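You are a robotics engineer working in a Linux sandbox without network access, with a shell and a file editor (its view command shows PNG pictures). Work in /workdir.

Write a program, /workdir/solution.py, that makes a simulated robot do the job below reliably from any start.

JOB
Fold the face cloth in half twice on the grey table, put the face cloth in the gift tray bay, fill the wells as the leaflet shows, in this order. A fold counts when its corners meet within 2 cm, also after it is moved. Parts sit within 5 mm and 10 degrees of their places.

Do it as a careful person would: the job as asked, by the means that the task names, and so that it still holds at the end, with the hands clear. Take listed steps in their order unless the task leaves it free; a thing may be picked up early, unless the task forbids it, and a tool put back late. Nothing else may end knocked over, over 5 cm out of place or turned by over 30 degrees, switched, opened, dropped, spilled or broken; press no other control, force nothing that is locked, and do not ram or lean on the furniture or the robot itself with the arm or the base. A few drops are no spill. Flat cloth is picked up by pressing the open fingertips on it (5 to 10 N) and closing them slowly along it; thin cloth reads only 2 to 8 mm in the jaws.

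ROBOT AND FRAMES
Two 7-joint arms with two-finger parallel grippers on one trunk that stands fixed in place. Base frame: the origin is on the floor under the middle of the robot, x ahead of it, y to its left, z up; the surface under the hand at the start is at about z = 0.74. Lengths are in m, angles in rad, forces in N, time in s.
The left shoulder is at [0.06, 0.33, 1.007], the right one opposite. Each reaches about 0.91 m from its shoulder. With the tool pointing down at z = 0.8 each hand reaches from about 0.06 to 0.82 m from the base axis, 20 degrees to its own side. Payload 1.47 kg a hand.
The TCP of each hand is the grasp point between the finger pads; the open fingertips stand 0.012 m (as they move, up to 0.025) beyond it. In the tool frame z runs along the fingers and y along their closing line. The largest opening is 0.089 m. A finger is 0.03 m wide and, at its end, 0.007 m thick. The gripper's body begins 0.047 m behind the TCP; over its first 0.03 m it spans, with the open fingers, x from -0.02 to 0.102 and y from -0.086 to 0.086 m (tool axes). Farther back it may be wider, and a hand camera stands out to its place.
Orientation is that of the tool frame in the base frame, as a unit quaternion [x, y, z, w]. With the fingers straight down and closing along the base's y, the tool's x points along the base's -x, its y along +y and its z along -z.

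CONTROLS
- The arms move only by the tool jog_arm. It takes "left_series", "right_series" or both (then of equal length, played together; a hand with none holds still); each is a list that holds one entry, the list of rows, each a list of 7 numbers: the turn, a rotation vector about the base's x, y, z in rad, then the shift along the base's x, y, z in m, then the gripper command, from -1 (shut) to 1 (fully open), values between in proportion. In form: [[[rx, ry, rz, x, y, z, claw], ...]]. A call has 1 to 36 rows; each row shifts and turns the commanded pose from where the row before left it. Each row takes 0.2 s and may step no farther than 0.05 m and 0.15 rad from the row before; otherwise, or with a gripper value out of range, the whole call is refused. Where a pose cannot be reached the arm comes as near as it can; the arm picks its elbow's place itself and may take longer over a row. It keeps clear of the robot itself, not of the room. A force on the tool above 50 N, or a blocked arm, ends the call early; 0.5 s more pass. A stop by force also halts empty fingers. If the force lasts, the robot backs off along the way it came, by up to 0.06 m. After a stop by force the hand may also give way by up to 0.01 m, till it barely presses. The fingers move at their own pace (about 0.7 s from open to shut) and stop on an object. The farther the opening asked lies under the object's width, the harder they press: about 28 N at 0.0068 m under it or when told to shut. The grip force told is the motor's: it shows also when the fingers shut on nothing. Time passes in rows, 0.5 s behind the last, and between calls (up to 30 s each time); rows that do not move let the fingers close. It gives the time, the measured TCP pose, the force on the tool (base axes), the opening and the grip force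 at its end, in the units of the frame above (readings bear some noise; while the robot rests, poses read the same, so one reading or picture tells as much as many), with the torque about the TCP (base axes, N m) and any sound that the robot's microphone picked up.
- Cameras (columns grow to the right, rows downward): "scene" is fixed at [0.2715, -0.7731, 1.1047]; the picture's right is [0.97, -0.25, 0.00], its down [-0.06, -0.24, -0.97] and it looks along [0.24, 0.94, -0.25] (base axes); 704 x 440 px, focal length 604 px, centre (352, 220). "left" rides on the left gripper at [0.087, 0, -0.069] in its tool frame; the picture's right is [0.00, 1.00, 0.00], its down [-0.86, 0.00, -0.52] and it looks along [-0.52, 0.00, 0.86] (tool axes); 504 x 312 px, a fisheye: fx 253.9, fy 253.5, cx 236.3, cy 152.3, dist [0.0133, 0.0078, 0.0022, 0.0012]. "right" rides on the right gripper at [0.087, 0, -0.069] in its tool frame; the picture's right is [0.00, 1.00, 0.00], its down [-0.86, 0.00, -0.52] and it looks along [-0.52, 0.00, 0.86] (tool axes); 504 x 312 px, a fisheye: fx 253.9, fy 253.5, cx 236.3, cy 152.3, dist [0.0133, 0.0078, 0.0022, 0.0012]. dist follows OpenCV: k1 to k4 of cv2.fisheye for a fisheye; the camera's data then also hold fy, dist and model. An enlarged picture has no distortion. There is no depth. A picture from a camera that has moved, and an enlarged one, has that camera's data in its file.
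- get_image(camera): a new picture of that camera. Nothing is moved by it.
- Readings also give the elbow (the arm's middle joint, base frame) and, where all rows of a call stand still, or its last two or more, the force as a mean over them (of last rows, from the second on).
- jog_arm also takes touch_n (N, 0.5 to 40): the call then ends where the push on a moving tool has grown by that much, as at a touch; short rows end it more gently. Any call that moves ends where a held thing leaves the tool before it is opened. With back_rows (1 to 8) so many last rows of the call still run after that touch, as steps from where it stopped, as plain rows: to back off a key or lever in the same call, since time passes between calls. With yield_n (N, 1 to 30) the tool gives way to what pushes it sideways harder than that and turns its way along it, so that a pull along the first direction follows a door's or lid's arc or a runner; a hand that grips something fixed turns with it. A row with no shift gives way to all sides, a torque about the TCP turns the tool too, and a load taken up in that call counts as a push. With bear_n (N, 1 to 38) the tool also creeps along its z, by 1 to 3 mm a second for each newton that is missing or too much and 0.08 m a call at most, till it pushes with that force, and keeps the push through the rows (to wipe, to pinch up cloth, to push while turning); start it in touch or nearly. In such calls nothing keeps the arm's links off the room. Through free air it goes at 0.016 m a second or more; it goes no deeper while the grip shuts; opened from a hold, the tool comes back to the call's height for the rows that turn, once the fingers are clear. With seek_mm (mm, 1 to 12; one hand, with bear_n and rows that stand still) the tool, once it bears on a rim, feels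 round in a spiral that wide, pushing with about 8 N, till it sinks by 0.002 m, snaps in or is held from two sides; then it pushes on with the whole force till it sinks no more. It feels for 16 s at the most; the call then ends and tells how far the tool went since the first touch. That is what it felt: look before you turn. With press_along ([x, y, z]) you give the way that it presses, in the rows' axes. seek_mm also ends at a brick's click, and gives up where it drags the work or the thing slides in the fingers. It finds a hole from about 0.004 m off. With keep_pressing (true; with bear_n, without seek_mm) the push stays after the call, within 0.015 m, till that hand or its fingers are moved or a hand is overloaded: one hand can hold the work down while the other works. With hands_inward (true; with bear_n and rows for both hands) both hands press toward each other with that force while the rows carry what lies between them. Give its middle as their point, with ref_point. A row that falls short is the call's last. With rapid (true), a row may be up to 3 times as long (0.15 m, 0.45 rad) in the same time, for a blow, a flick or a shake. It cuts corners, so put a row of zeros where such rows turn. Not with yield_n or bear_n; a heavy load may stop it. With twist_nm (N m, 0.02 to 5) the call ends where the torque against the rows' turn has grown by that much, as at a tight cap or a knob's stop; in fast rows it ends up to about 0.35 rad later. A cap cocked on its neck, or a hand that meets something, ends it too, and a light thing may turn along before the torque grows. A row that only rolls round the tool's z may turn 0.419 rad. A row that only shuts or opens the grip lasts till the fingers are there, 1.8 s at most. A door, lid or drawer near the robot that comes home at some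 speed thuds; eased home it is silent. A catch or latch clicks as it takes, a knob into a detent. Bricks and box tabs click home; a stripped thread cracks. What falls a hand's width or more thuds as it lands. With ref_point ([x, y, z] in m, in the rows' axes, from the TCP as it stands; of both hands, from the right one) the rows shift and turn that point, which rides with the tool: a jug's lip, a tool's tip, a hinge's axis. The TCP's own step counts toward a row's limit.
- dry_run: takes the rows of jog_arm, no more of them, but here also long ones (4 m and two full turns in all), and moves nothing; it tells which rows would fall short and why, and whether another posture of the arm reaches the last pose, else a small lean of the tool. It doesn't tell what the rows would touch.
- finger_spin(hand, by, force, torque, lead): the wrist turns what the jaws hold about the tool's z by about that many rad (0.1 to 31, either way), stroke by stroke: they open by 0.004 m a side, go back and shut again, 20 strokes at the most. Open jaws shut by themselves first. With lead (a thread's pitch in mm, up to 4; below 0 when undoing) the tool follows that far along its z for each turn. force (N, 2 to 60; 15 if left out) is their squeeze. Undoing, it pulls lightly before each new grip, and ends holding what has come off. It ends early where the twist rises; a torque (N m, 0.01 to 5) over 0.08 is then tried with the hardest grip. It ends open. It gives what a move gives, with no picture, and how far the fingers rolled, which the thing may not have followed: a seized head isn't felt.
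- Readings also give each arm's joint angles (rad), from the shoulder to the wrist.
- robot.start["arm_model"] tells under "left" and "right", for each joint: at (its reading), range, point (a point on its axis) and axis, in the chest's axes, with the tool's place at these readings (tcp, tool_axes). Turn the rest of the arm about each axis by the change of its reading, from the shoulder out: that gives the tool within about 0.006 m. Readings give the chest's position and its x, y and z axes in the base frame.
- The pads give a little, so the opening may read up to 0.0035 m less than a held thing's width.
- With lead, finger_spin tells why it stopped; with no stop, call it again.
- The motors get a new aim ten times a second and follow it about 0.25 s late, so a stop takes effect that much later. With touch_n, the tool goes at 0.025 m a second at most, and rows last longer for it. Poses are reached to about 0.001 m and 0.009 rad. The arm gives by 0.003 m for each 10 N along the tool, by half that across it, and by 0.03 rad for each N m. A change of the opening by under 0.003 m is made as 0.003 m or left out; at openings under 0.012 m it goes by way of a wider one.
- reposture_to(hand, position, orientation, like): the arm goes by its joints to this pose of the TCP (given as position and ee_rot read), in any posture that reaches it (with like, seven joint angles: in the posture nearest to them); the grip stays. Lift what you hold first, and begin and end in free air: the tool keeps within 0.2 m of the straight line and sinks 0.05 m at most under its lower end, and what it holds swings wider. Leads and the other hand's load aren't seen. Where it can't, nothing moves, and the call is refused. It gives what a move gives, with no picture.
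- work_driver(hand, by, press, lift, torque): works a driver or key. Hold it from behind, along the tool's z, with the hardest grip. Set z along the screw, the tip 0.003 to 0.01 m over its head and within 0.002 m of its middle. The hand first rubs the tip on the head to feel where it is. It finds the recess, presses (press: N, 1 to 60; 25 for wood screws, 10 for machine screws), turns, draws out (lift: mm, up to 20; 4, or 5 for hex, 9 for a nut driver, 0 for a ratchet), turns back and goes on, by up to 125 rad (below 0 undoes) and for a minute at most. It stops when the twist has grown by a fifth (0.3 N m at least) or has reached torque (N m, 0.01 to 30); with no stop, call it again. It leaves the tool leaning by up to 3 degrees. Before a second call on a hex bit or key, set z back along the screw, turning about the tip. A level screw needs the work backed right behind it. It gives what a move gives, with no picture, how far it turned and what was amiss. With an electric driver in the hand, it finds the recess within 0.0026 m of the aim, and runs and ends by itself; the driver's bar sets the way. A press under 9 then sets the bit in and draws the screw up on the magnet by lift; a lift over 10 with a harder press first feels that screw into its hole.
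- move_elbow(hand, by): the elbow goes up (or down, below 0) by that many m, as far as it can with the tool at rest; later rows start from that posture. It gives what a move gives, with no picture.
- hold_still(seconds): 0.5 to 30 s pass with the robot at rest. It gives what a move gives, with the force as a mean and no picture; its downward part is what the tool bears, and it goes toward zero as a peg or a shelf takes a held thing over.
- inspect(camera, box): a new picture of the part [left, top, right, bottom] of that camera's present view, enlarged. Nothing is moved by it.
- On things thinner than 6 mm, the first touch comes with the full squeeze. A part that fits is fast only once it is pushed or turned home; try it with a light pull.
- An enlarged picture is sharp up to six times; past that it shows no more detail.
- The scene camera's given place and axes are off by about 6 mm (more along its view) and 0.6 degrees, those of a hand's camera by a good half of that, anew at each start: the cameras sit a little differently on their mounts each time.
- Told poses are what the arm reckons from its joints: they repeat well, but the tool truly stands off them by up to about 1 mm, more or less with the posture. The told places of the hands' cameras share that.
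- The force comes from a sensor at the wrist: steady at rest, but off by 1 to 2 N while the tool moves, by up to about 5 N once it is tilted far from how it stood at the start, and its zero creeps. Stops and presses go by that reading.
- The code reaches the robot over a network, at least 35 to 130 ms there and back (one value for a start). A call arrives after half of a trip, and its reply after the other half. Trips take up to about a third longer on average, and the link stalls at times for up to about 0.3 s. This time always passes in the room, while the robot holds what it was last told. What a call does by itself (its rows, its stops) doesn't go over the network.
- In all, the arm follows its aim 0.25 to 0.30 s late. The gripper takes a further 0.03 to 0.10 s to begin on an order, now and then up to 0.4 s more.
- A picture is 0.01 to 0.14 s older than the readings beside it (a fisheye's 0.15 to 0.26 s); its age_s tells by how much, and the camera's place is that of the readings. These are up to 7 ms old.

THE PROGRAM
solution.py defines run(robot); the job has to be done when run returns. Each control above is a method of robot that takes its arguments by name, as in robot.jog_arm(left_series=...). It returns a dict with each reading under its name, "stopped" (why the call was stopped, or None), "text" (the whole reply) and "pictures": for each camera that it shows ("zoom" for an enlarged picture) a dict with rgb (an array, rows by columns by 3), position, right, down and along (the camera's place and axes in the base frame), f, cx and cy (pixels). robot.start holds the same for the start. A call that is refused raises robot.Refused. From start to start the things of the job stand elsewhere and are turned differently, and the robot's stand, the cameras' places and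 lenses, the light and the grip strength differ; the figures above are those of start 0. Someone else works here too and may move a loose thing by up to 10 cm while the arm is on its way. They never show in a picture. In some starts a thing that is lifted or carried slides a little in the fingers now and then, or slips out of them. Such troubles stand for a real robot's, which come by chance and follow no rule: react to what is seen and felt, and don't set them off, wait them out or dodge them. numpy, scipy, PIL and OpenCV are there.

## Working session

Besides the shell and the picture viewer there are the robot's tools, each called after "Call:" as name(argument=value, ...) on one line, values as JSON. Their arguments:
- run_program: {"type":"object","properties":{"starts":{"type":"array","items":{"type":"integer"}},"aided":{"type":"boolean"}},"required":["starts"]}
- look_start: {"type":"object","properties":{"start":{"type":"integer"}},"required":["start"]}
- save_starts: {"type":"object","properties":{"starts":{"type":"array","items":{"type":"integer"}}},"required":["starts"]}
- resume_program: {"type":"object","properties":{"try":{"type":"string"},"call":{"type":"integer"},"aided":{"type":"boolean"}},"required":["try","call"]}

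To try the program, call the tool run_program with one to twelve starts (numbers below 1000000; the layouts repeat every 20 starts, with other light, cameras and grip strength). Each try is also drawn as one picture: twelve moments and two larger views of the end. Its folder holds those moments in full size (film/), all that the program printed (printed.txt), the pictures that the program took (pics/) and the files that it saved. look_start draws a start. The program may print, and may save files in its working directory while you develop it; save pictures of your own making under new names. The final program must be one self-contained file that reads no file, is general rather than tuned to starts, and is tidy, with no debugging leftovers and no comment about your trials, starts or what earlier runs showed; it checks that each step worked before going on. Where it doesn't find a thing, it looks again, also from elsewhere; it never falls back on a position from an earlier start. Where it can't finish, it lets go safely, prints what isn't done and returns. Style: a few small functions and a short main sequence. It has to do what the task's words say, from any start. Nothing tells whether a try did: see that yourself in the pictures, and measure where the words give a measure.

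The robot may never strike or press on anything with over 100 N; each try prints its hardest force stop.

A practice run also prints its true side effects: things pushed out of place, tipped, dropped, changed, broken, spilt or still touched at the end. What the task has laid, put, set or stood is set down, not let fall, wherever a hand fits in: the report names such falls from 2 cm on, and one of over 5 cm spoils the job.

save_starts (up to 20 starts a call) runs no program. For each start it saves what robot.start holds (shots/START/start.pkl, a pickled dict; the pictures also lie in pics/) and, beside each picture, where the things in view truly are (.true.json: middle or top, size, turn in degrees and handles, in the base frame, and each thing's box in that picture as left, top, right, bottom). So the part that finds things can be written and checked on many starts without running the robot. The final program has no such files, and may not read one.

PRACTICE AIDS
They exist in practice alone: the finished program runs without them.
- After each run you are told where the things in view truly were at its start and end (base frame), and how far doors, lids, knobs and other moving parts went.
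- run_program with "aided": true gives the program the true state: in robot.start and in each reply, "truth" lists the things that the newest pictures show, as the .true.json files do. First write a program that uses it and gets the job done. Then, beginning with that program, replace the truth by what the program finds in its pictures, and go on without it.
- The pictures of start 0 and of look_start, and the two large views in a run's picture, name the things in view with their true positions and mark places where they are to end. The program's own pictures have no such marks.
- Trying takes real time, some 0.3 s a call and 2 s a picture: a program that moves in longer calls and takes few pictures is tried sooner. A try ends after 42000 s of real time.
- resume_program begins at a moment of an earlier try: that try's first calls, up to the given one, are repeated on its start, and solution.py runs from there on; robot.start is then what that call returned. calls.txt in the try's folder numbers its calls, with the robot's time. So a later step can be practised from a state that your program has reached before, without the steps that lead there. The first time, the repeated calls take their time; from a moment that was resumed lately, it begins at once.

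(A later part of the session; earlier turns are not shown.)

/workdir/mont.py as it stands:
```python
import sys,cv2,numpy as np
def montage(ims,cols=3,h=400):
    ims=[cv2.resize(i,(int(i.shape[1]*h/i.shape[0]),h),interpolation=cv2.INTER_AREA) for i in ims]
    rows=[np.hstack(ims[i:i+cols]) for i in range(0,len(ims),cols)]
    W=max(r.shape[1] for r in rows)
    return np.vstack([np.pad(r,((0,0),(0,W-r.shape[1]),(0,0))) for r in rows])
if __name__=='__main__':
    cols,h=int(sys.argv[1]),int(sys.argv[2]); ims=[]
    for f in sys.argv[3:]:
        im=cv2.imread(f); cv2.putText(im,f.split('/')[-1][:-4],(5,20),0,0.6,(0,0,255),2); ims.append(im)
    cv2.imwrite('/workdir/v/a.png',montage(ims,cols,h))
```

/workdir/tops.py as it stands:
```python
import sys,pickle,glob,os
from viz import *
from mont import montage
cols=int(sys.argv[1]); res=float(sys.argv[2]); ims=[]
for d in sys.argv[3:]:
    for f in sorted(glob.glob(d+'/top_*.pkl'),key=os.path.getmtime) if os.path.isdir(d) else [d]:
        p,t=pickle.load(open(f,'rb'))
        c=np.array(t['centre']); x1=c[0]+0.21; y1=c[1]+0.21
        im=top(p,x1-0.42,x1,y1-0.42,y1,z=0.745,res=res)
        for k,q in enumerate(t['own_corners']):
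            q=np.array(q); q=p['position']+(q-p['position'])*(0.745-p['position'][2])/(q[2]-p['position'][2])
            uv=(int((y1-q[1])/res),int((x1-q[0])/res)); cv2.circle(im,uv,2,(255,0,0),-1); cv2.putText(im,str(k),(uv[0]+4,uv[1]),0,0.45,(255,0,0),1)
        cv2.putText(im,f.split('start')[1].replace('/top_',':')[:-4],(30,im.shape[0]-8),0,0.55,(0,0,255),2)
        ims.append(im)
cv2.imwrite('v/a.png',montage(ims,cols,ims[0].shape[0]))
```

Call:
run_program(starts=[0,20,40,60,80,100], aided=true)

```text
start 0: the program ran to its end; ended at 59 s after 40 calls; force stops 0; side effects: none; picture: runs/007_start0/film.png
truly, at the start (base frame, m): face cloth middle [0.56, 0.334, 0.76], its own corners [[0.576, 0.407, 0.743], [0.504, 0.344, 0.743], [0.536, 0.193, 0.743], [0.662, 0.394, 0.744]], 36% lying open; grey table top [0.709, 0.311, 0.74], turned -90.0 degrees; gift tray bay top [0.626, 0.091, 0.744], turned -90.0 degrees; yellow guest soap middle [0.447, 0.114, 0.752], turned 146.0 degrees; orange guest soap middle [0.39, 0.038, 0.752], turned 7.0 degrees; red guest soap middle [0.371, 0.165, 0.752], turned -144.0 degrees; purple guest soap middle [0.429, -0.128, 0.752], turned -21.0 degrees; blue guest soap middle [0.405, -0.046, 0.752], turned -168.0 degrees; green guest soap middle [0.49, -0.047, 0.752], turned 87.0 degrees; bath oil vial middle [0.432, 0.182, 0.774], turned 108.0 degrees; bath oil vial middle [0.367, -0.132, 0.774], turned -144.0 degrees; lip balm stick middle [0.492, 0.181, 0.772], turned 75.0 degrees; lip balm stick middle [0.473, 0.042, 0.772], turned -123.0 degrees; lip balm stick middle [0.347, -0.022, 0.772], turned 83.0 degrees; gift tray middle [0.626, 0.013, 0.752], turned -90.0 degrees; yellow soap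 strip middle [0.599, -0.236, 0.747], turned -1.0 degrees
truly, at the end (base frame, m): face cloth middle [0.506, 0.39, 0.756], its own corners [[0.469, 0.456, 0.763], [0.52, 0.323, 0.743], [0.539, 0.329, 0.755], [0.539, 0.303, 0.752]], 26% lying open; grey table top [0.709, 0.311, 0.74], turned -90.0 degrees; gift tray bay top [0.626, 0.091, 0.744], turned -90.0 degrees; yellow guest soap middle [0.447, 0.114, 0.752], turned 146.0 degrees; orange guest soap middle [0.39, 0.038, 0.752], turned 7.0 degrees; red guest soap middle [0.371, 0.165, 0.752], turned -144.0 degrees; purple guest soap middle [0.429, -0.128, 0.752], turned -21.0 degrees; blue guest soap middle [0.405, -0.046, 0.752], turned -168.0 degrees; green guest soap middle [0.49, -0.047, 0.752], turned 87.0 degrees; bath oil vial middle [0.432, 0.182, 0.774], turned 108.0 degrees; bath oil vial middle [0.367, -0.132, 0.774], turned -144.0 degrees; lip balm stick middle [0.492, 0.181, 0.772], turned 75.0 degrees; lip balm stick middle [0.473, 0.042, 0.772], turned -123.0 degrees; lip balm stick middle [0.347, -0.022, 0.772], turned 83.0 degrees; gift tray middle [0.626, 0.013, 0.752], turned -90.0 degrees; yellow soap strip middle [0.599, -0.236, 0.747], turned -1.0 degrees

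start 20: the program ran to its end; ended at 41 s after 29 calls; force stops 0; side effects: none; picture: runs/007_start20/film.png
truly, at the start (base frame, m): face cloth middle [0.56, 0.334, 0.76], its own corners [[0.576, 0.407, 0.743], [0.504, 0.344, 0.743], [0.536, 0.192, 0.743], [0.662, 0.394, 0.744]], 36% lying open; grey table top [0.709, 0.311, 0.74], turned -90.0 degrees; gift tray bay top [0.626, 0.09, 0.744], turned -90.0 degrees; yellow guest soap middle [0.447, 0.114, 0.752], turned 146.0 degrees; orange guest soap middle [0.39, 0.038, 0.752], turned 7.0 degrees; red guest soap middle [0.371, 0.165, 0.752], turned -145.0 degrees; purple guest soap middle [0.429, -0.128, 0.752], turned -21.0 degrees; blue guest soap middle [0.405, -0.046, 0.752], turned -168.0 degrees; green guest soap middle [0.49, -0.047, 0.752], turned 86.0 degrees; bath oil vial middle [0.432, 0.182, 0.774], turned 108.0 degrees; bath oil vial middle [0.367, -0.132, 0.774], turned -144.0 degrees; lip balm stick middle [0.492, 0.181, 0.772], turned 75.0 degrees; lip balm stick middle [0.473, 0.042, 0.772], turned -123.0 degrees; lip balm stick middle [0.347, -0.022, 0.772], turned 83.0 degrees; yellow soap strip middle [0.599, -0.236, 0.747], turned -1.0 degrees; gift tray middle [0.626, 0.013, 0.752], turned -90.0 degrees
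truly, at the end (base frame, m): face cloth middle [0.54, 0.537, 0.754], its own corners [[0.567, 0.543, 0.743], [0.443, 0.454, 0.768], [0.658, 0.548, 0.743], [0.655, 0.648, 0.744]], 44% lying open; grey table top [0.709, 0.311, 0.74], turned -90.0 degrees; gift tray bay top [0.626, 0.09, 0.744], turned -90.0 degrees; yellow guest soap middle [0.447, 0.114, 0.752], turned 146.0 degrees; orange guest soap middle [0.39, 0.038, 0.752], turned 7.0 degrees; red guest soap middle [0.371, 0.165, 0.752], turned -145.0 degrees; purple guest soap middle [0.429, -0.128, 0.752], turned -21.0 degrees; blue guest soap middle [0.405, -0.046, 0.752], turned -168.0 degrees; green guest soap middle [0.49, -0.047, 0.752], turned 86.0 degrees; bath oil vial middle [0.432, 0.182, 0.774], turned 108.0 degrees; bath oil vial middle [0.367, -0.132, 0.774], turned -144.0 degrees; lip balm stick middle [0.492, 0.181, 0.772], turned 75.0 degrees; lip balm stick middle [0.473, 0.042, 0.772], turned -123.0 degrees; lip balm stick middle [0.347, -0.022, 0.772], turned 83.0 degrees; gift tray middle [0.626, 0.013, 0.752], turned -90.0 degrees; yellow soap strip middle [0.599, -0.236, 0.747], turned -1.0 degrees

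start 40: the program ran to its end; ended at 63 s after 40 calls; force stops 0; side effects: none; picture: runs/007_start40/film.png
truly, at the start (base frame, m): face cloth middle [0.56, 0.334, 0.76], its own corners [[0.576, 0.407, 0.743], [0.504, 0.344, 0.743], [0.536, 0.193, 0.743], [0.662, 0.394, 0.744]], 36% lying open; grey table top [0.709, 0.311, 0.74], turned -90.0 degrees; gift tray bay top [0.626, 0.091, 0.744], turned -90.0 degrees; yellow guest soap middle [0.447, 0.114, 0.752], turned 146.0 degrees; orange guest soap middle [0.39, 0.038, 0.752], turned 7.0 degrees; red guest soap middle [0.371, 0.165, 0.752], turned -144.0 degrees; purple guest soap middle [0.429, -0.128, 0.752], turned -21.0 degrees; blue guest soap middle [0.405, -0.046, 0.752], turned -168.0 degrees; green guest soap middle [0.49, -0.047, 0.752], turned 87.0 degrees; bath oil vial middle [0.432, 0.182, 0.774], turned 108.0 degrees; bath oil vial middle [0.367, -0.132, 0.774], turned -144.0 degrees; lip balm stick middle [0.492, 0.181, 0.772], turned 75.0 degrees; lip balm stick middle [0.473, 0.042, 0.772], turned -123.0 degrees; lip balm stick middle [0.347, -0.022, 0.772], turned 83.0 degrees; yellow soap strip middle [0.599, -0.236, 0.747], turned -1.0 degrees; purple soap strip middle [0.599, -0.28, 0.747], turned 0.0 degrees
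truly, at the end (base frame, m): face cloth middle [0.52, 0.374, 0.754], its own corners [[0.471, 0.503, 0.749], [0.546, 0.311, 0.743], [0.545, 0.303, 0.754], [0.449, 0.384, 0.761]], 36% lying open; grey table top [0.709, 0.311, 0.74], turned -90.0 degrees; gift tray bay top [0.626, 0.091, 0.744], turned -90.0 degrees; yellow guest soap middle [0.447, 0.114, 0.752], turned 146.0 degrees; orange guest soap middle [0.39, 0.038, 0.752], turned 7.0 degrees; red guest soap middle [0.371, 0.165, 0.752], turned -144.0 degrees; purple guest soap middle [0.429, -0.128, 0.752], turned -21.0 degrees; blue guest soap middle [0.405, -0.046, 0.752], turned -168.0 degrees; green guest soap middle [0.49, -0.047, 0.752], turned 87.0 degrees; bath oil vial middle [0.432, 0.182, 0.774], turned 108.0 degrees; bath oil vial middle [0.367, -0.132, 0.774], turned -144.0 degrees; lip balm stick middle [0.492, 0.181, 0.772], turned 75.0 degrees; lip balm stick middle [0.473, 0.042, 0.772], turned -123.0 degrees; lip balm stick middle [0.347, -0.022, 0.772], turned 83.0 degrees; gift tray middle [0.626, 0.013, 0.752], turned -90.0 degrees; yellow soap strip middle [0.599, -0.236, 0.747], turned -1.0 degrees

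start 60: the program ran to its end; ended at 42 s after 29 calls; force stops 0; side effects: none; picture: runs/007_start60/film.png
truly, at the start (base frame, m): face cloth middle [0.56, 0.334, 0.76], its own corners [[0.576, 0.407, 0.743], [0.504, 0.344, 0.743], [0.536, 0.192, 0.743], [0.662, 0.394, 0.744]], 36% lying open; grey table top [0.709, 0.311, 0.74], turned -90.0 degrees; gift tray bay top [0.626, 0.09, 0.744], turned -90.0 degrees; yellow guest soap middle [0.447, 0.114, 0.752], turned 146.0 degrees; orange guest soap middle [0.39, 0.038, 0.752], turned 7.0 degrees; red guest soap middle [0.371, 0.165, 0.752], turned -145.0 degrees; purple guest soap middle [0.429, -0.128, 0.752], turned -21.0 degrees; blue guest soap middle [0.405, -0.046, 0.752], turned -168.0 degrees; green guest soap middle [0.49, -0.047, 0.752], turned 86.0 degrees; bath oil vial middle [0.432, 0.182, 0.774], turned 108.0 degrees; bath oil vial middle [0.367, -0.132, 0.774], turned -144.0 degrees; lip balm stick middle [0.492, 0.181, 0.772], turned 75.0 degrees; lip balm stick middle [0.473, 0.042, 0.772], turned -123.0 degrees; lip balm stick middle [0.347, -0.022, 0.772], turned 83.0 degrees; gift tray middle [0.626, 0.013, 0.752], turned -90.0 degrees; yellow soap strip middle [0.599, -0.236, 0.747], turned -1.0 degrees
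truly, at the end (base frame, m): face cloth middle [0.555, 0.529, 0.756], its own corners [[0.587, 0.552, 0.743], [0.482, 0.419, 0.776], [0.618, 0.591, 0.743], [0.663, 0.613, 0.743]], 37% lying open; grey table top [0.709, 0.311, 0.74], turned -90.0 degrees; gift tray bay top [0.626, 0.09, 0.744], turned -90.0 degrees; yellow guest soap middle [0.447, 0.114, 0.752], turned 146.0 degrees; orange guest soap middle [0.39, 0.038, 0.752], turned 7.0 degrees; red guest soap middle [0.371, 0.165, 0.752], turned -145.0 degrees; purple guest soap middle [0.429, -0.128, 0.752], turned -21.0 degrees; blue guest soap middle [0.405, -0.046, 0.752], turned -168.0 degrees; green guest soap middle [0.49, -0.047, 0.752], turned 86.0 degrees; bath oil vial middle [0.432, 0.182, 0.774], turned 108.0 degrees; bath oil vial middle [0.367, -0.132, 0.774], turned -144.0 degrees; lip balm stick middle [0.492, 0.181, 0.772], turned 75.0 degrees; lip balm stick middle [0.473, 0.042, 0.772], turned -123.0 degrees; lip balm stick middle [0.347, -0.022, 0.772], turned 83.0 degrees; gift tray middle [0.626, 0.013, 0.752], turned -90.0 degrees; yellow soap strip middle [0.599, -0.236, 0.747], turned -1.0 degrees

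start 80: the program ran to its end; ended at 57 s after 40 calls; force stops 0; side effects: none; picture: runs/007_start80/film.png
truly, at the start (base frame, m): face cloth middle [0.56, 0.334, 0.76], its own corners [[0.576, 0.407, 0.743], [0.504, 0.344, 0.743], [0.536, 0.193, 0.743], [0.662, 0.394, 0.744]], 36% lying open; grey table top [0.709, 0.311, 0.74], turned -90.0 degrees; gift tray bay top [0.626, 0.091, 0.744], turned -90.0 degrees; yellow guest soap middle [0.447, 0.114, 0.752], turned 146.0 degrees; orange guest soap middle [0.39, 0.038, 0.752], turned 7.0 degrees; red guest soap middle [0.371, 0.165, 0.752], turned -144.0 degrees; purple guest soap middle [0.429, -0.128, 0.752], turned -21.0 degrees; blue guest soap middle [0.405, -0.046, 0.752], turned -168.0 degrees; green guest soap middle [0.49, -0.047, 0.752], turned 87.0 degrees; bath oil vial middle [0.432, 0.182, 0.774], turned 108.0 degrees; bath oil vial middle [0.367, -0.132, 0.774], turned -144.0 degrees; lip balm stick middle [0.492, 0.181, 0.772], turned 75.0 degrees; lip balm stick middle [0.473, 0.042, 0.772], turned -123.0 degrees; lip balm stick middle [0.347, -0.022, 0.772], turned 83.0 degrees; yellow soap strip middle [0.599, -0.236, 0.747], turned -1.0 degrees; purple soap strip middle [0.599, -0.28, 0.747], turned 0.0 degrees
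truly, at the end (base frame, m): face cloth middle [0.506, 0.395, 0.755], its own corners [[0.483, 0.491, 0.743], [0.502, 0.315, 0.743], [0.517, 0.313, 0.755], [0.512, 0.311, 0.775]], 29% lying open; grey table top [0.709, 0.311, 0.74], turned -90.0 degrees; gift tray bay top [0.626, 0.091, 0.744], turned -90.0 degrees; yellow guest soap middle [0.447, 0.114, 0.752], turned 146.0 degrees; orange guest soap middle [0.39, 0.038, 0.752], turned 7.0 degrees; red guest soap middle [0.371, 0.165, 0.752], turned -144.0 degrees; purple guest soap middle [0.429, -0.128, 0.752], turned -21.0 degrees; blue guest soap middle [0.405, -0.046, 0.752], turned -168.0 degrees; green guest soap middle [0.49, -0.047, 0.752], turned 87.0 degrees; bath oil vial middle [0.432, 0.182, 0.774], turned 108.0 degrees; bath oil vial middle [0.367, -0.132, 0.774], turned -144.0 degrees; lip balm stick middle [0.492, 0.181, 0.772], turned 75.0 degrees; lip balm stick middle [0.473, 0.042, 0.772], turned -123.0 degrees; lip balm stick middle [0.347, -0.022, 0.772], turned 83.0 degrees; gift tray middle [0.626, 0.013, 0.752], turned -90.0 degrees; yellow soap strip middle [0.599, -0.236, 0.747], turned -1.0 degrees

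start 100: the program ran to its end; ended at 46 s after 29 calls; force stops 0; side effects: none; picture: runs/007_start100/film.png
truly, at the start (base frame, m): face cloth middle [0.56, 0.334, 0.76], its own corners [[0.576, 0.407, 0.743], [0.504, 0.344, 0.743], [0.536, 0.192, 0.743], [0.662, 0.394, 0.744]], 36% lying open; grey table top [0.709, 0.311, 0.74], turned -90.0 degrees; gift tray bay top [0.626, 0.09, 0.744], turned -90.0 degrees; yellow guest soap middle [0.447, 0.114, 0.752], turned 146.0 degrees; orange guest soap middle [0.39, 0.038, 0.752], turned 7.0 degrees; red guest soap middle [0.371, 0.165, 0.752], turned -145.0 degrees; purple guest soap middle [0.429, -0.128, 0.752], turned -21.0 degrees; blue guest soap middle [0.405, -0.046, 0.752], turned -168.0 degrees; green guest soap middle [0.49, -0.047, 0.752], turned 86.0 degrees; bath oil vial middle [0.432, 0.182, 0.774], turned 108.0 degrees; bath oil vial middle [0.367, -0.132, 0.774], turned -144.0 degrees; lip balm stick middle [0.492, 0.181, 0.772], turned 75.0 degrees; lip balm stick middle [0.473, 0.042, 0.772], turned -123.0 degrees; lip balm stick middle [0.347, -0.022, 0.772], turned 83.0 degrees; gift tray middle [0.626, 0.013, 0.752], turned -90.0 degrees; yellow soap strip middle [0.599, -0.236, 0.747], turned -1.0 degrees
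truly, at the end (base frame, m): face cloth middle [0.548, 0.538, 0.756], its own corners [[0.582, 0.545, 0.743], [0.469, 0.442, 0.759], [0.595, 0.594, 0.743], [0.649, 0.653, 0.743]], 39% lying open; grey table top [0.709, 0.311, 0.74], turned -90.0 degrees; gift tray bay top [0.626, 0.09, 0.744], turned -90.0 degrees; yellow guest soap middle [0.447, 0.114, 0.752], turned 146.0 degrees; orange guest soap middle [0.39, 0.038, 0.752], turned 7.0 degrees; red guest soap middle [0.371, 0.165, 0.752], turned -145.0 degrees; purple guest soap middle [0.429, -0.128, 0.752], turned -21.0 degrees; blue guest soap middle [0.405, -0.046, 0.752], turned -168.0 degrees; green guest soap middle [0.49, -0.047, 0.752], turned 86.0 degrees; bath oil vial middle [0.432, 0.182, 0.774], turned 108.0 degrees; bath oil vial middle [0.367, -0.132, 0.774], turned -144.0 degrees; lip balm stick middle [0.492, 0.181, 0.772], turned 75.0 degrees; lip balm stick middle [0.473, 0.042, 0.772], turned -123.0 degrees; lip balm stick middle [0.347, -0.022, 0.772], turned 83.0 degrees; gift tray middle [0.626, 0.013, 0.752], turned -90.0 degrees; yellow soap strip middle [0.599, -0.236, 0.747], turned -1.0 degrees
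```

```bash
cd /workdir; for s in 0 20 40 60 80 100; do grep -vE "touch|^g[lr]|^midr|^endr|^f2l" runs/007_start$s/log.txt | sed -E 's/stop=None//; s/p=\[[^]]*\] F=\[[^]]*\]//; s/0\./\./g; s/, /,/g' | cut -c1-150; done; python3 tops.py 6 0.0016 $(for k in 1 3 4 5; do for s in 0 20 40 60 80 100; do ls runs/007_start$s/top_$k.pkl 2>/dev/null; done; done)
```

```text
variant 1 0 .085
  shut t=1.7  w=.0076 gf=12.7 
1 t 15.0 [[.512,.515,.743],[.444,.443,.743],[.476,.296,.743],[.619,.51,.746]] .42 .794
  shut t=22.9  w=.0036 gf=27.8 
  shut t=31.2  w=.006 gf=15.2 
span .2503 [-.1,-1.9,-.1] [.1,2.0,.1] .0048 .0032 None
hang t 36.6 [[.549,.599,.782],[.517,.337,.743],[.543,.294,.986],[.559,.549,1.011]] .17 1.024
midl t 37.4 [[.546,.583,.76],[.516,.321,.743],[.545,.292,.986],[.565,.546,.992]] .17 1.005
aim [.51741889 .57952285] [.48894465 .33084774]
endl t 4.6 [[.544,.585,.743],[.524,.317,.743],[.49,.33,.753],[.524,.581,.747]] .47 .765
3 t 46.8 [[.545,.585,.743],[.524,.317,.743],[.534,.324,.755],[.53,.586,.749]] .48 .766
  shut t=52.4  w=.0096 gf=27.7 
f2 t 54.0 [[.487,.528,.743],[.52,.326,.743],[.531,.334,.755],[.516,.498,.832]] .33 .851
f2e t 55.7 [[.469,.455,.764],[.52,.323,.743],[.537,.329,.756],[.515,.381,.788]] .24 .799
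aim [.46599467 .35253635]
4 t 59.4 [[.469,.456,.763],[.52,.323,.743],[.539,.329,.755],[.539,.303,.752]] .26 .797
variant 0 0 .085
  shut t=7.2  w=.0069 gf=17.8 
1 t 11.9 [[.494,.531,.744],[.424,.459,.743],[.458,.31,.743],[.601,.523,.746]] .42 .794
  shut t=2.2  w=.0028 gf=28.0 
  shut t=26.0  w=.0039 gf=27.9 
STOP stopped in row 5 (right hand): the held thing left the tool; the commanded pose is now the measured one
span .2738 [.3,-.1,-.4] [.1,-.4,.2] .0039 .0 None
hang t 3.7 [[.504,.528,.747],[.424,.462,.743],[.622,.367,.743],[.576,.576,.865]] .44 .89
midl t 32.5 [[.568,.538,.743],[.44,.453,.764],[.635,.561,.746],[.568,.574,.96]] .26 .984
aim [.60034226 .59789033] [.37225311 .44642488]
endl t 34.9 [[.567,.543,.743],[.442,.454,.768],[.658,.549,.744],[.586,.607,.84]] .37 .865
3 t 4.9 [[.567,.543,.743],[.443,.454,.768],[.658,.548,.743],[.655,.648,.744]] .44 .791
variant 1 1 .085
  shut t=11.5  w=.0081 gf=11.9 
1 t 16.0 [[.534,.53,.745],[.461,.462,.743],[.493,.309,.743],[.64,.522,.746]] .42 .794
  shut t=28.2  w=.0039 gf=1.1 
  shut t=33.3  w=.0045 gf=28.2 
span .25510000000000005 [.0,-.2,-.3] [-.4,-.1,-.2] .0045 .0036 None
hang t 38.4 [[.555,.538,.743],[.516,.316,.743],[.545,.301,.971],[.565,.552,.978]] .2 .99
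midl t 39.7 [[.559,.551,.743],[.518,.314,.743],[.55,.299,.976],[.562,.549,.987]] .19 .998
aim [.53265247 .56295616] [.48916715 .31158982]
endl t 43.2 [[.549,.549,.741],[.522,.312,.743],[.495,.314,.752],[.534,.565,.752]] .4 .767
3 t 48.4 [[.535,.543,.743],[.522,.312,.743],[.511,.305,.751],[.548,.57,.76]] .41 .772
  shut t=54.2  w=.0045 gf=27.7 
f2 t 56.0 [[.528,.536,.744],[.524,.313,.743],[.515,.305,.751],[.464,.472,.778]] .33 .846
f2e t 58.1 [[.47,.496,.773],[.525,.31,.743],[.516,.302,.751],[.439,.389,.759]] .31 .784
aim [.45502928 .33680814]
4 t 62.8 [[.471,.503,.749],[.546,.311,.743],[.545,.303,.754],[.449,.384,.761]] .36 .783
variant 0 1 .085
  shut t=8.6  w=.0069 gf=16.3 
1 t 12.9 [[.512,.512,.744],[.443,.441,.743],[.48,.292,.743],[.62,.509,.746]] .42 .794
  shut t=2.8  w=.0 gf=21.9 
  shut t=26.1  w=.004 gf=28.1 
span .2699 [.1,-.4,-.2] [.3,-.2,.3] .004 .0 None
hang t 31.1 [[.587,.558,.752],[.474,.423,.771],[.578,.591,.757],[.566,.573,.971]] .21 .997
midl t 32.2 [[.594,.55,.759],[.484,.424,.776],[.571,.593,.765],[.566,.57,.977]] .2 1.003
aim [.60364476 .60970517] [.42614296 .40638492]
endl t 35.5 [[.585,.546,.743],[.483,.42,.776],[.597,.605,.743],[.591,.624,.801]] .32 .827
3 t 41.9 [[.587,.552,.743],[.482,.419,.776],[.618,.591,.743],[.663,.613,.743]] .37 .791
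variant 1 0 .06
  shut t=11.0  w=.0076 gf=12.6 
1 t 15.7 [[.492,.533,.744],[.424,.461,.743],[.459,.313,.743],[.598,.528,.746]] .41 .794
  shut t=23.6  w=.0036 gf=28.1 
  shut t=28.6  w=.0044 gf=28.6 
span .2554 [-.1,-1.2,-.4] [.6,1.0,.0] .0044 .0036 None
hang t 33.9 [[.515,.568,.743],[.515,.3,.743],[.539,.296,.982],[.557,.553,.982]] .21 .995
midl t 34.9 [[.544,.58,.747],[.519,.307,.743],[.541,.295,.983],[.559,.549,.994]] .18 1.005
aim [.51526208 .57322132] [.49197126 .31888552]
endl t 38.3 [[.545,.581,.743],[.516,.311,.743],[.493,.318,.751],[.515,.575,.751]] .47 .764
3 t 44.3 [[.545,.581,.743],[.51,.313,.743],[.524,.311,.755],[.534,.584,.752]] .48 .76
  shut t=49.7  w=.0092 gf=28.2 
f2 t 51.4 [[.517,.571,.746],[.508,.322,.743],[.523,.321,.755],[.513,.488,.814]] .36 .828
f2e t 53.2 [[.473,.478,.743],[.507,.307,.743],[.523,.306,.755],[.506,.373,.776]] .28 .784
aim [.45570705 .34720191]
4 t 56.8 [[.483,.491,.743],[.502,.315,.743],[.517,.313,.755],[.512,.311,.775]] .29 .787
variant 0 0 .06
  shut t=11.3  w=.008 gf=13.9 
1 t 15.8 [[.534,.528,.745],[.461,.46,.743],[.494,.308,.743],[.643,.519,.746]] .42 .794
  shut t=23.6  w=.0 gf=17.9 
  shut t=29.3  w=.004 gf=26.2 
span .2705 [-.1,-.2,-.2] [-.1,.1,-.5] .004 .0 None
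hang t 34.6 [[.582,.546,.744],[.469,.444,.763],[.584,.575,.747],[.571,.573,.964]] .21 .99
midl t 35.7 [[.592,.547,.754],[.473,.443,.765],[.568,.581,.758],[.568,.572,.973]] .19 .998
aim [.61328118 .60809714] [.4096032  .43009285]
endl t 38.2 [[.581,.545,.743],[.469,.442,.759],[.595,.594,.743],[.591,.607,.849]] .31 .876
3 t 45.5 [[.582,.545,.743],[.469,.442,.759],[.595,.594,.743],[.649,.653,.743]] .39 .788
```

View /workdir/v/a.png

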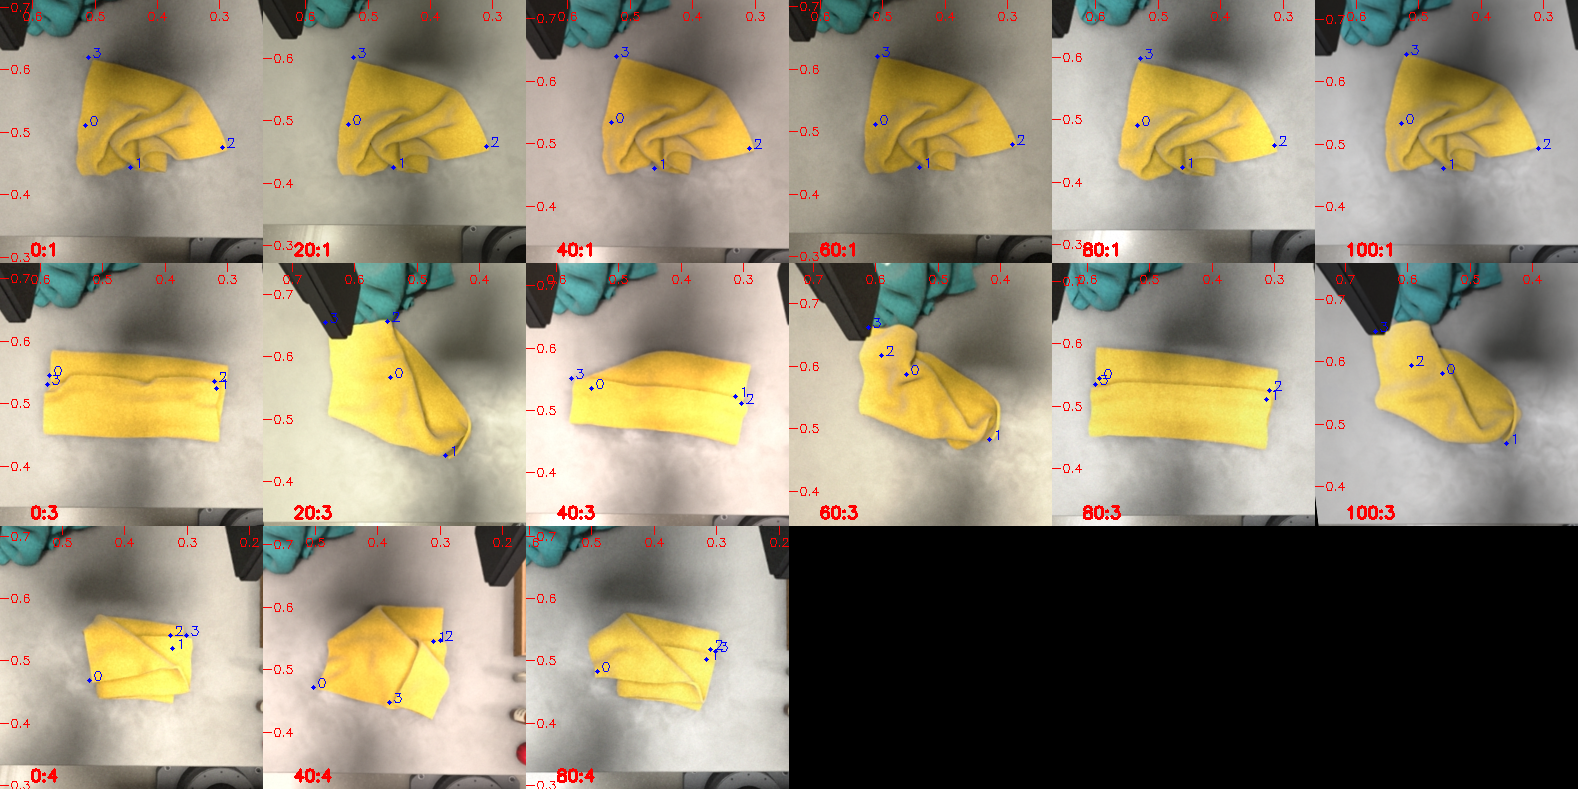

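```bash
cd /workdir; ls; cat lib.py; cat solution.py
```

```text
__pycache__
lib.py
mont.py
pics
runs
shots
snaps.py
solution.py
start0
tops.py
v
viz.py
import numpy as np, cv2
from scipy.spatial.transform import Rotation as Rot
DOWN=np.diag([-1.,1.,-1.])
def tool(yaw=0.,pitch=0.,roll=0.):
    # pitch>0: fingers lean toward the tool's -x side (away from the camera); pitch=-31 deg: camera looks straight down
    return Rot.from_euler('z',yaw,degrees=True).as_matrix()@Rot.from_euler('y',-pitch,degrees=True).as_matrix()@Rot.from_euler('x',roll,degrees=True).as_matrix()@DOWN
class Bot:
    def __init__(s,robot):
        s.r=robot; s.last=robot.start; s.grip={h:min(1,s.last[h+'_width']/0.0888*2-1) for h in('left','right')}
    def pose(s,h):
        return np.array(s.last[h+'_position']),Rot.from_quat(s.last[h+'_ee_rot']).as_matrix()
    def rows(s,h,way,step=0.045,turn=0.14):
        p,R=s.pose(h); rows=[]; g=s.grip[h]
        for w in way:
            q=np.array(w[0],float) if w[0] is not None else p
            S=w[1] if len(w)>1 and w[1] is not None else R
            g2=w[2] if len(w)>2 and w[2] is not None else g
            rv=Rot.from_matrix(S@R.T).as_rotvec(); d=q-p
            n=max(1,int(np.ceil(max(np.linalg.norm(d)/step,np.linalg.norm(rv)/turn))),w[3] if len(w)>3 else 1)
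            rows+=[[*(rv/n),*(d/n),g+(g2-g)*(i+1)/n] for i in range(n)]
            p,R,g=q,S,g2
        return [[float(x) for x in r] for r in rows]
    def path(s,h,way,step=0.045,turn=0.14,**kw):
        rows=s.rows(h,way,step,turn)
        for i in range(0,len(rows),36):
            s.last=s.r.jog_arm(**{h+'_series':[rows[i:i+36]]},**kw)
            s.grip[h]=rows[i:i+36][-1][6]
            if s.last['stopped']: break
        return s.last
    def move(s,h,p=None,R=None,g=None,n=1,**kw):
        return s.path(h,[(p,R,g,n)],**kw)
    def pic(s,c):
        r=s.r.get_image(camera=c); s.truth=r.get('truth'); return r['pictures'][c]
    def zoom(s,c,box):
        return s.r.inspect(camera=c,box=[int(b) for b in box])['pictures']['zoom']
def claw(w): return float(np.clip(w/0.0888*2-1,-1,1))
def tip(w): return np.sqrt(0.055**2-(w/2-0.0089)**2)-0.04204+0.012
def short(r,h='left'):
    return f"t={r['time']} p={r[h+'_position']} F={r[h+'_ft_force']} w={r[h+'_width']} gf={r[h+'_gripper_force']} stop={r['stopped']}"
def cloth(b,c='left'):
    b.pic(c)
    t=[t for t in b.truth if t['name']=='face cloth']
    return t[0] if t else None
import os,time,json,pickle
def start_no(): return int(os.getcwd().split('start')[-1].split('_')[0])
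class Timed:
    def __init__(s,r): s._r=r; s.start=r.start; s.Refused=r.Refused; s.f=open('timing.txt','w'); s.t=0
    def __getattr__(s,n):
        def f(**k):
            t=time.time(); r=getattr(s._r,n)(**k); T=r.get('time',s.t)
            s.f.write(f'{n} real {time.time()-t:.1f} sim {T-s.t:.1f} at {T} wall {time.strftime("%H:%M:%S")}\n'); s.f.flush(); s.t=T
            keep=[l for l in r['text'].split('\n') if not any(x in l for x in('chest','elbow','joint','torque','ee_rot'))]
            with open('texts.txt','a') as g: print(n,{a:(len(b[0]) if 'series' in a else b) for a,b in k.items()},' | '.join(keep),file=g)
            return r
        return f
def log(*a):
    with open('log.txt','a') as f: print(*a,file=f)
def unit(v): v=np.array(v,float); return v/np.linalg.norm(v)
def yaw_in(y,lo=-35): return (y-lo)%180+lo
def top_view(b,c,tag):
    b.move('left',[c[0]+0.02,c[1],1.09],tool(0,-22),1)
    r=b.r.inspect(camera='left',box=[86,2,386,302])
    t=[t for t in r['truth'] if t['name']=='face cloth'][0]
    pickle.dump((r['pictures']['zoom'],t),open(f'top_{tag}.pkl','wb'))
    log(tag,'t',b.last['time'],t['own_corners'],t['lies_open'],t['top_z'])
    return t
def pinch(b,xy,yaw,w=0.04,f=7,h='left',n=6,pitch=0):
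    R=tool(yaw,pitch); a=R[:,2]
    P=np.array([*xy,0.74+0.015*abs(np.sin(np.radians(pitch)))])-a*tip(w)
    b.path(h,[(P+[0,0,0.08],R,claw(w)),(P+[0,0,0.010],None,None,2)])
    r=b.move(h,P-[0,0,0.01],touch_n=4); log('  touch',short(r,h)[:90])
    r=b.move(h,g=-1,n=n,bear_n=f,press_along=[0,0,-1]); log('  shut',short(r,h))
    return r
def both(b,way,step=0.045,turn=0.14,**kw):
    """way: list of ((pL,RL,gL),(pR,RR,gR),nmin)"""
    st={h:[*b.pose(h),b.grip[h]] for h in('left','right')}; rows={'left':[],'right':[]}
    for w in way:
        seg={}; n=w[2] if len(w)>2 else 1
        for h,t in zip(('left','right'),w[:2]):
            t=list(t or [])+[None]*3; p,R,g=st[h]
            q=p if t[0] is None else np.array(t[0],float); S=R if t[1] is None else t[1]; g2=g if t[2] is None else t[2]
            rv=Rot.from_matrix(S@R.T).as_rotvec(); d=q-p; seg[h]=(rv,d,g,g2); st[h]=[q,S,g2]
            n=max(n,int(np.ceil(max(np.linalg.norm(d)/step,np.linalg.norm(rv)/turn))))
        for h,(rv,d,g,g2) in seg.items(): rows[h]+=[[float(x) for x in [*(rv/n),*(d/n),g+(g2-g)*(i+1)/n]] for i in range(n)]
    for i in range(0,len(rows['left']),36):
        b.last=b.r.jog_arm(left_series=[rows['left'][i:i+36]],right_series=[rows['right'][i:i+36]],**kw)
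        for h in rows: b.grip[h]=rows[h][i:i+36][-1][6]
        if b.last['stopped']: log('STOP',b.last['stopped']); break
    return b.last
def ang(v): return np.degrees(np.arctan2(v[1],v[0]))
def vec(a): return np.array([np.cos(np.radians(a)),np.sin(np.radians(a))])
def tcp_for(xy,z,R,w=0.01):
    """TCP that puts the fingertips' lowest edge at height z with the tip middle over xy"""
    return np.array([xy[0],xy[1],z+0.015*abs(R[2,0])])-R[:,2]*tip(w)
def snap(b,cam,tag,box=(86,2,386,302),save=True):
    r=b.r.inspect(camera=cam,box=list(box)) if box else b.r.get_image(camera=cam)
    t=[t for t in r['truth'] if t['name']=='face cloth']
    t=t[0] if t else None
    if t: log(tag,'t',b.last['time'],t['own_corners'],t['lies_open'],t['top_z'])
    pickle.dump((r['pictures']['zoom' if box else cam],t),open(f'snap_{tag}.pkl','wb'))
    return t
def grab(b,h,xy,R,w,f=7,z0=0.749):
    b.path(h,[(tcp_for(xy,z0+0.05,R,w),R,claw(w)),(tcp_for(xy,z0,R,w),None,None,2)],rapid=True,turn=0.25,step=0.06)
    r=b.move(h,tcp_for(xy,0.73,R,w),touch_n=5); log('  touch',short(r,h)[:70])
    Z=[0]*6
    b.last=r=b.r.jog_arm(**{h+'_series':[[Z+[claw(w)],Z+[-1],Z+[-1]]]},bear_n=f,press_along=[0,0,-1]); b.grip[h]=-1; log('  shut',short(r,h))
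def low(xy,R):
    """tip middle such that the lowest corner of a tilted fingertip stands over xy"""
    x=R[:,0]
    return np.array(xy)+(0.012*x[:2]*np.sign(x[2]) if abs(x[2])>0.15 else 0)
import sys,os,time
sys.path.insert(0,'/workdir')
from lib import *
def arc(a,c,h,z0,z1,n=10):
    return [(a+(c-a)*(0.5*s+0.5*(1-np.cos(np.pi*s))/2),z0+h*np.sin(np.pi*s)+(z1-z0)*s) for s in np.linspace(0,1,n+1)[1:]]
def run(robot):
    b=Bot(Timed(robot)); s=start_no()//20
    T={t['name']:t for t in robot.start['truth']}; O=np.array(T['grey table']['top'][:2]); t=T['face cloth']
    rad,par,hh=[(1,0,0.085),(0,0,0.085),(1,1,0.085),(0,1,0.085),(1,0,0.06),(0,0,0.06)][s%6]; w=0.04
    log('variant',rad,par,hh)
    C=O+[-0.2,0.12]
    p=O+[-0.175,0.090]; d=np.array([[-0.06,0.11],[-0.08,0.13],[-0.04,0.13]][s%3]); R=tool(ang(d)-90)
    both(b,[((tcp_for(p,0.85,R),R,claw(w)),([0.42,-0.05,1.0],tool(-90,-25),claw(w)))],rapid=True,turn=0.3,step=0.08)
    grab(b,'left',p,R,0.05,z0=0.775)
    b.path('left',[(tcp_for(p+0.1*d,0.77,R),),(tcp_for(p+d,0.765,R),),(None,None,claw(0.05),1),(tcp_for(p+d,0.83,R),)],step=0.04)
    t=top_view(b,C,'1')
    c=np.array(t['own_corners'])[:,:2]; e=unit(c[3]-c[2]); n=np.array([e[1],-e[0]]); a=ang(e)
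    RL=lambda a:tool(a+45*rad,0); RR=lambda a:tool(a-180-45*rad,-25)
    ins=0.014
    pl=c[3]-(e+n)*ins; pr=c[2]+(e-n)*ins
    both(b,[((tcp_for(pl,0.85,RL(a)),RL(a),claw(w)),(tcp_for(pr,0.88,RR(a)),RR(a)))],rapid=True,turn=0.25,step=0.07)
    grab(b,'right',low(pr,RR(a)),RR(a),w); grab(b,'left',pl,RL(a),w)
    snap(b,'left','gl',(136,112,336,312)); snap(b,'right','gr',(136,112,336,312))
    span=0.205 if rad else 0.225; y0=O[1]-0.02; xe=O[0]-0.225
    def W(x,z,g=None,n=1): return ((tcp_for([x,y0+span],z,RL(90)),RL(90),g),(tcp_for(low([x,y0],RR(90)),z,RR(90)),RR(90),g),n)
    both(b,[((b.pose('left')[0]+[0,0,0.05],),(b.pose('right')[0]+[0,0,0.05],),2),W(xe+0.07,1.02)],step=0.04)
    r=b.move('left',b.pose('left')[0]+[0,0.05,0],touch_n=2); 
    span=b.pose('left')[0][1]-y0-0.004
    log('span',span,r['left_ft_force'],r['right_ft_force'],r['left_width'],r['right_width'],r['stopped'])
    t=snap(b,'scene','hang',None)
    both(b,[W(xe+0.075,0.995),W(xe+0.02,0.965),W(xe-0.135,0.83),W(xe-0.06,0.825)],step=0.03)
    t=snap(b,'left','midl'); snap(b,'right','midr')
    c=np.array(t['own_corners'])[:,:2]; e=unit(c[0]-c[1]); n=np.array([e[1],-e[0]]); a=ang(e); m=(c[0]+c[1])/2-n*(0.028 if rad else 0.032)
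    def F(back,z,g=None,k=1): return ((tcp_for(m+e*span/2-n*back,z,RL(a)),RL(a),g),(tcp_for(low(m-e*span/2-n*back,RR(a)),z,RR(a)),RR(a),g),k)
    log('aim',m+e*span/2,m-e*span/2)
    both(b,[F(0.025,0.795),F(0.005,0.77),F(0,0.752,k=1)],step=0.025)
    snap(b,'left','endl'); snap(b,'right','endr')
    both(b,[F(0,0.752,claw(w+0.01),1),F(0,0.84)])
    both(b,[(([C[0]+0.02,C[1],1.09],tool(0,-22),1),([0.42,-0.1,1.0],))],rapid=True,turn=0.25,step=0.07)
    t=top_view(b,C,'3')
    c=np.array(t['own_corners'])[:,:2]
    if max(np.linalg.norm(c[0]-c[3]),np.linalg.norm(c[1]-c[2]))>0.04: return
    l=(c[0]+c[3])/2; r=(c[1]+c[2])/2; e=unit(l-r); n=np.array([e[1],-e[0]])
    i2=0.018 if par else 0.014; o2=0.022 if par else 0.03
    p=l-n*0.064-e*i2; q=r-n*0.064+e*o2; R=tool(ang(e)-(0 if par else 90))
    grab(b,'left',p,R,0.04,z0=0.757)
    way=[(tcp_for(xy,z,R),) for xy,z in arc(p,q,hh,0.748,0.76)]
    b.path('left',way[:5],step=0.035); snap(b,'scene','f2',None);snap(b,'left','f2l')
    b.path('left',way[5:],step=0.035); snap(b,'left','f2e'); log('aim',q)
    b.path('left',[(None,None,claw(0.05),1),(tcp_for(q,0.84,R),)])
    t=top_view(b,C,'4')
    c=np.array(t['own_corners'])[:,:2]
    if np.ptp(c,axis=0).max()>0.045: return
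    p=c.mean(0)-n*0.064+e*(i2+0.004)
    grab(b,'left',p,R,0.05,z0=0.765)
    B=np.array(T['gift tray bay']['top'][:2]); R2=tool(0 if not par else 90)
    b.path('left',[(tcp_for(p+e*0.02,0.79,R),),(tcp_for(p+e*0.08,0.91,R),),(tcp_for(B+[0,0.07],0.91,R2),R2)],step=0.03)
    snap(b,'scene','carry',None)
    q=B-[0,0.068-o2]
    b.path('left',[(tcp_for(B+[0,0.07],0.86,R2),),(tcp_for(B+[0,0.04],0.835,R2),),(tcp_for(q,0.775,R2),),(tcp_for(q,0.76,R2),),(None,None,claw(0.05),1),(tcp_for(q,0.86,R2),)],step=0.025)
    t=top_view(b,B+[0,0.05],'5')
```

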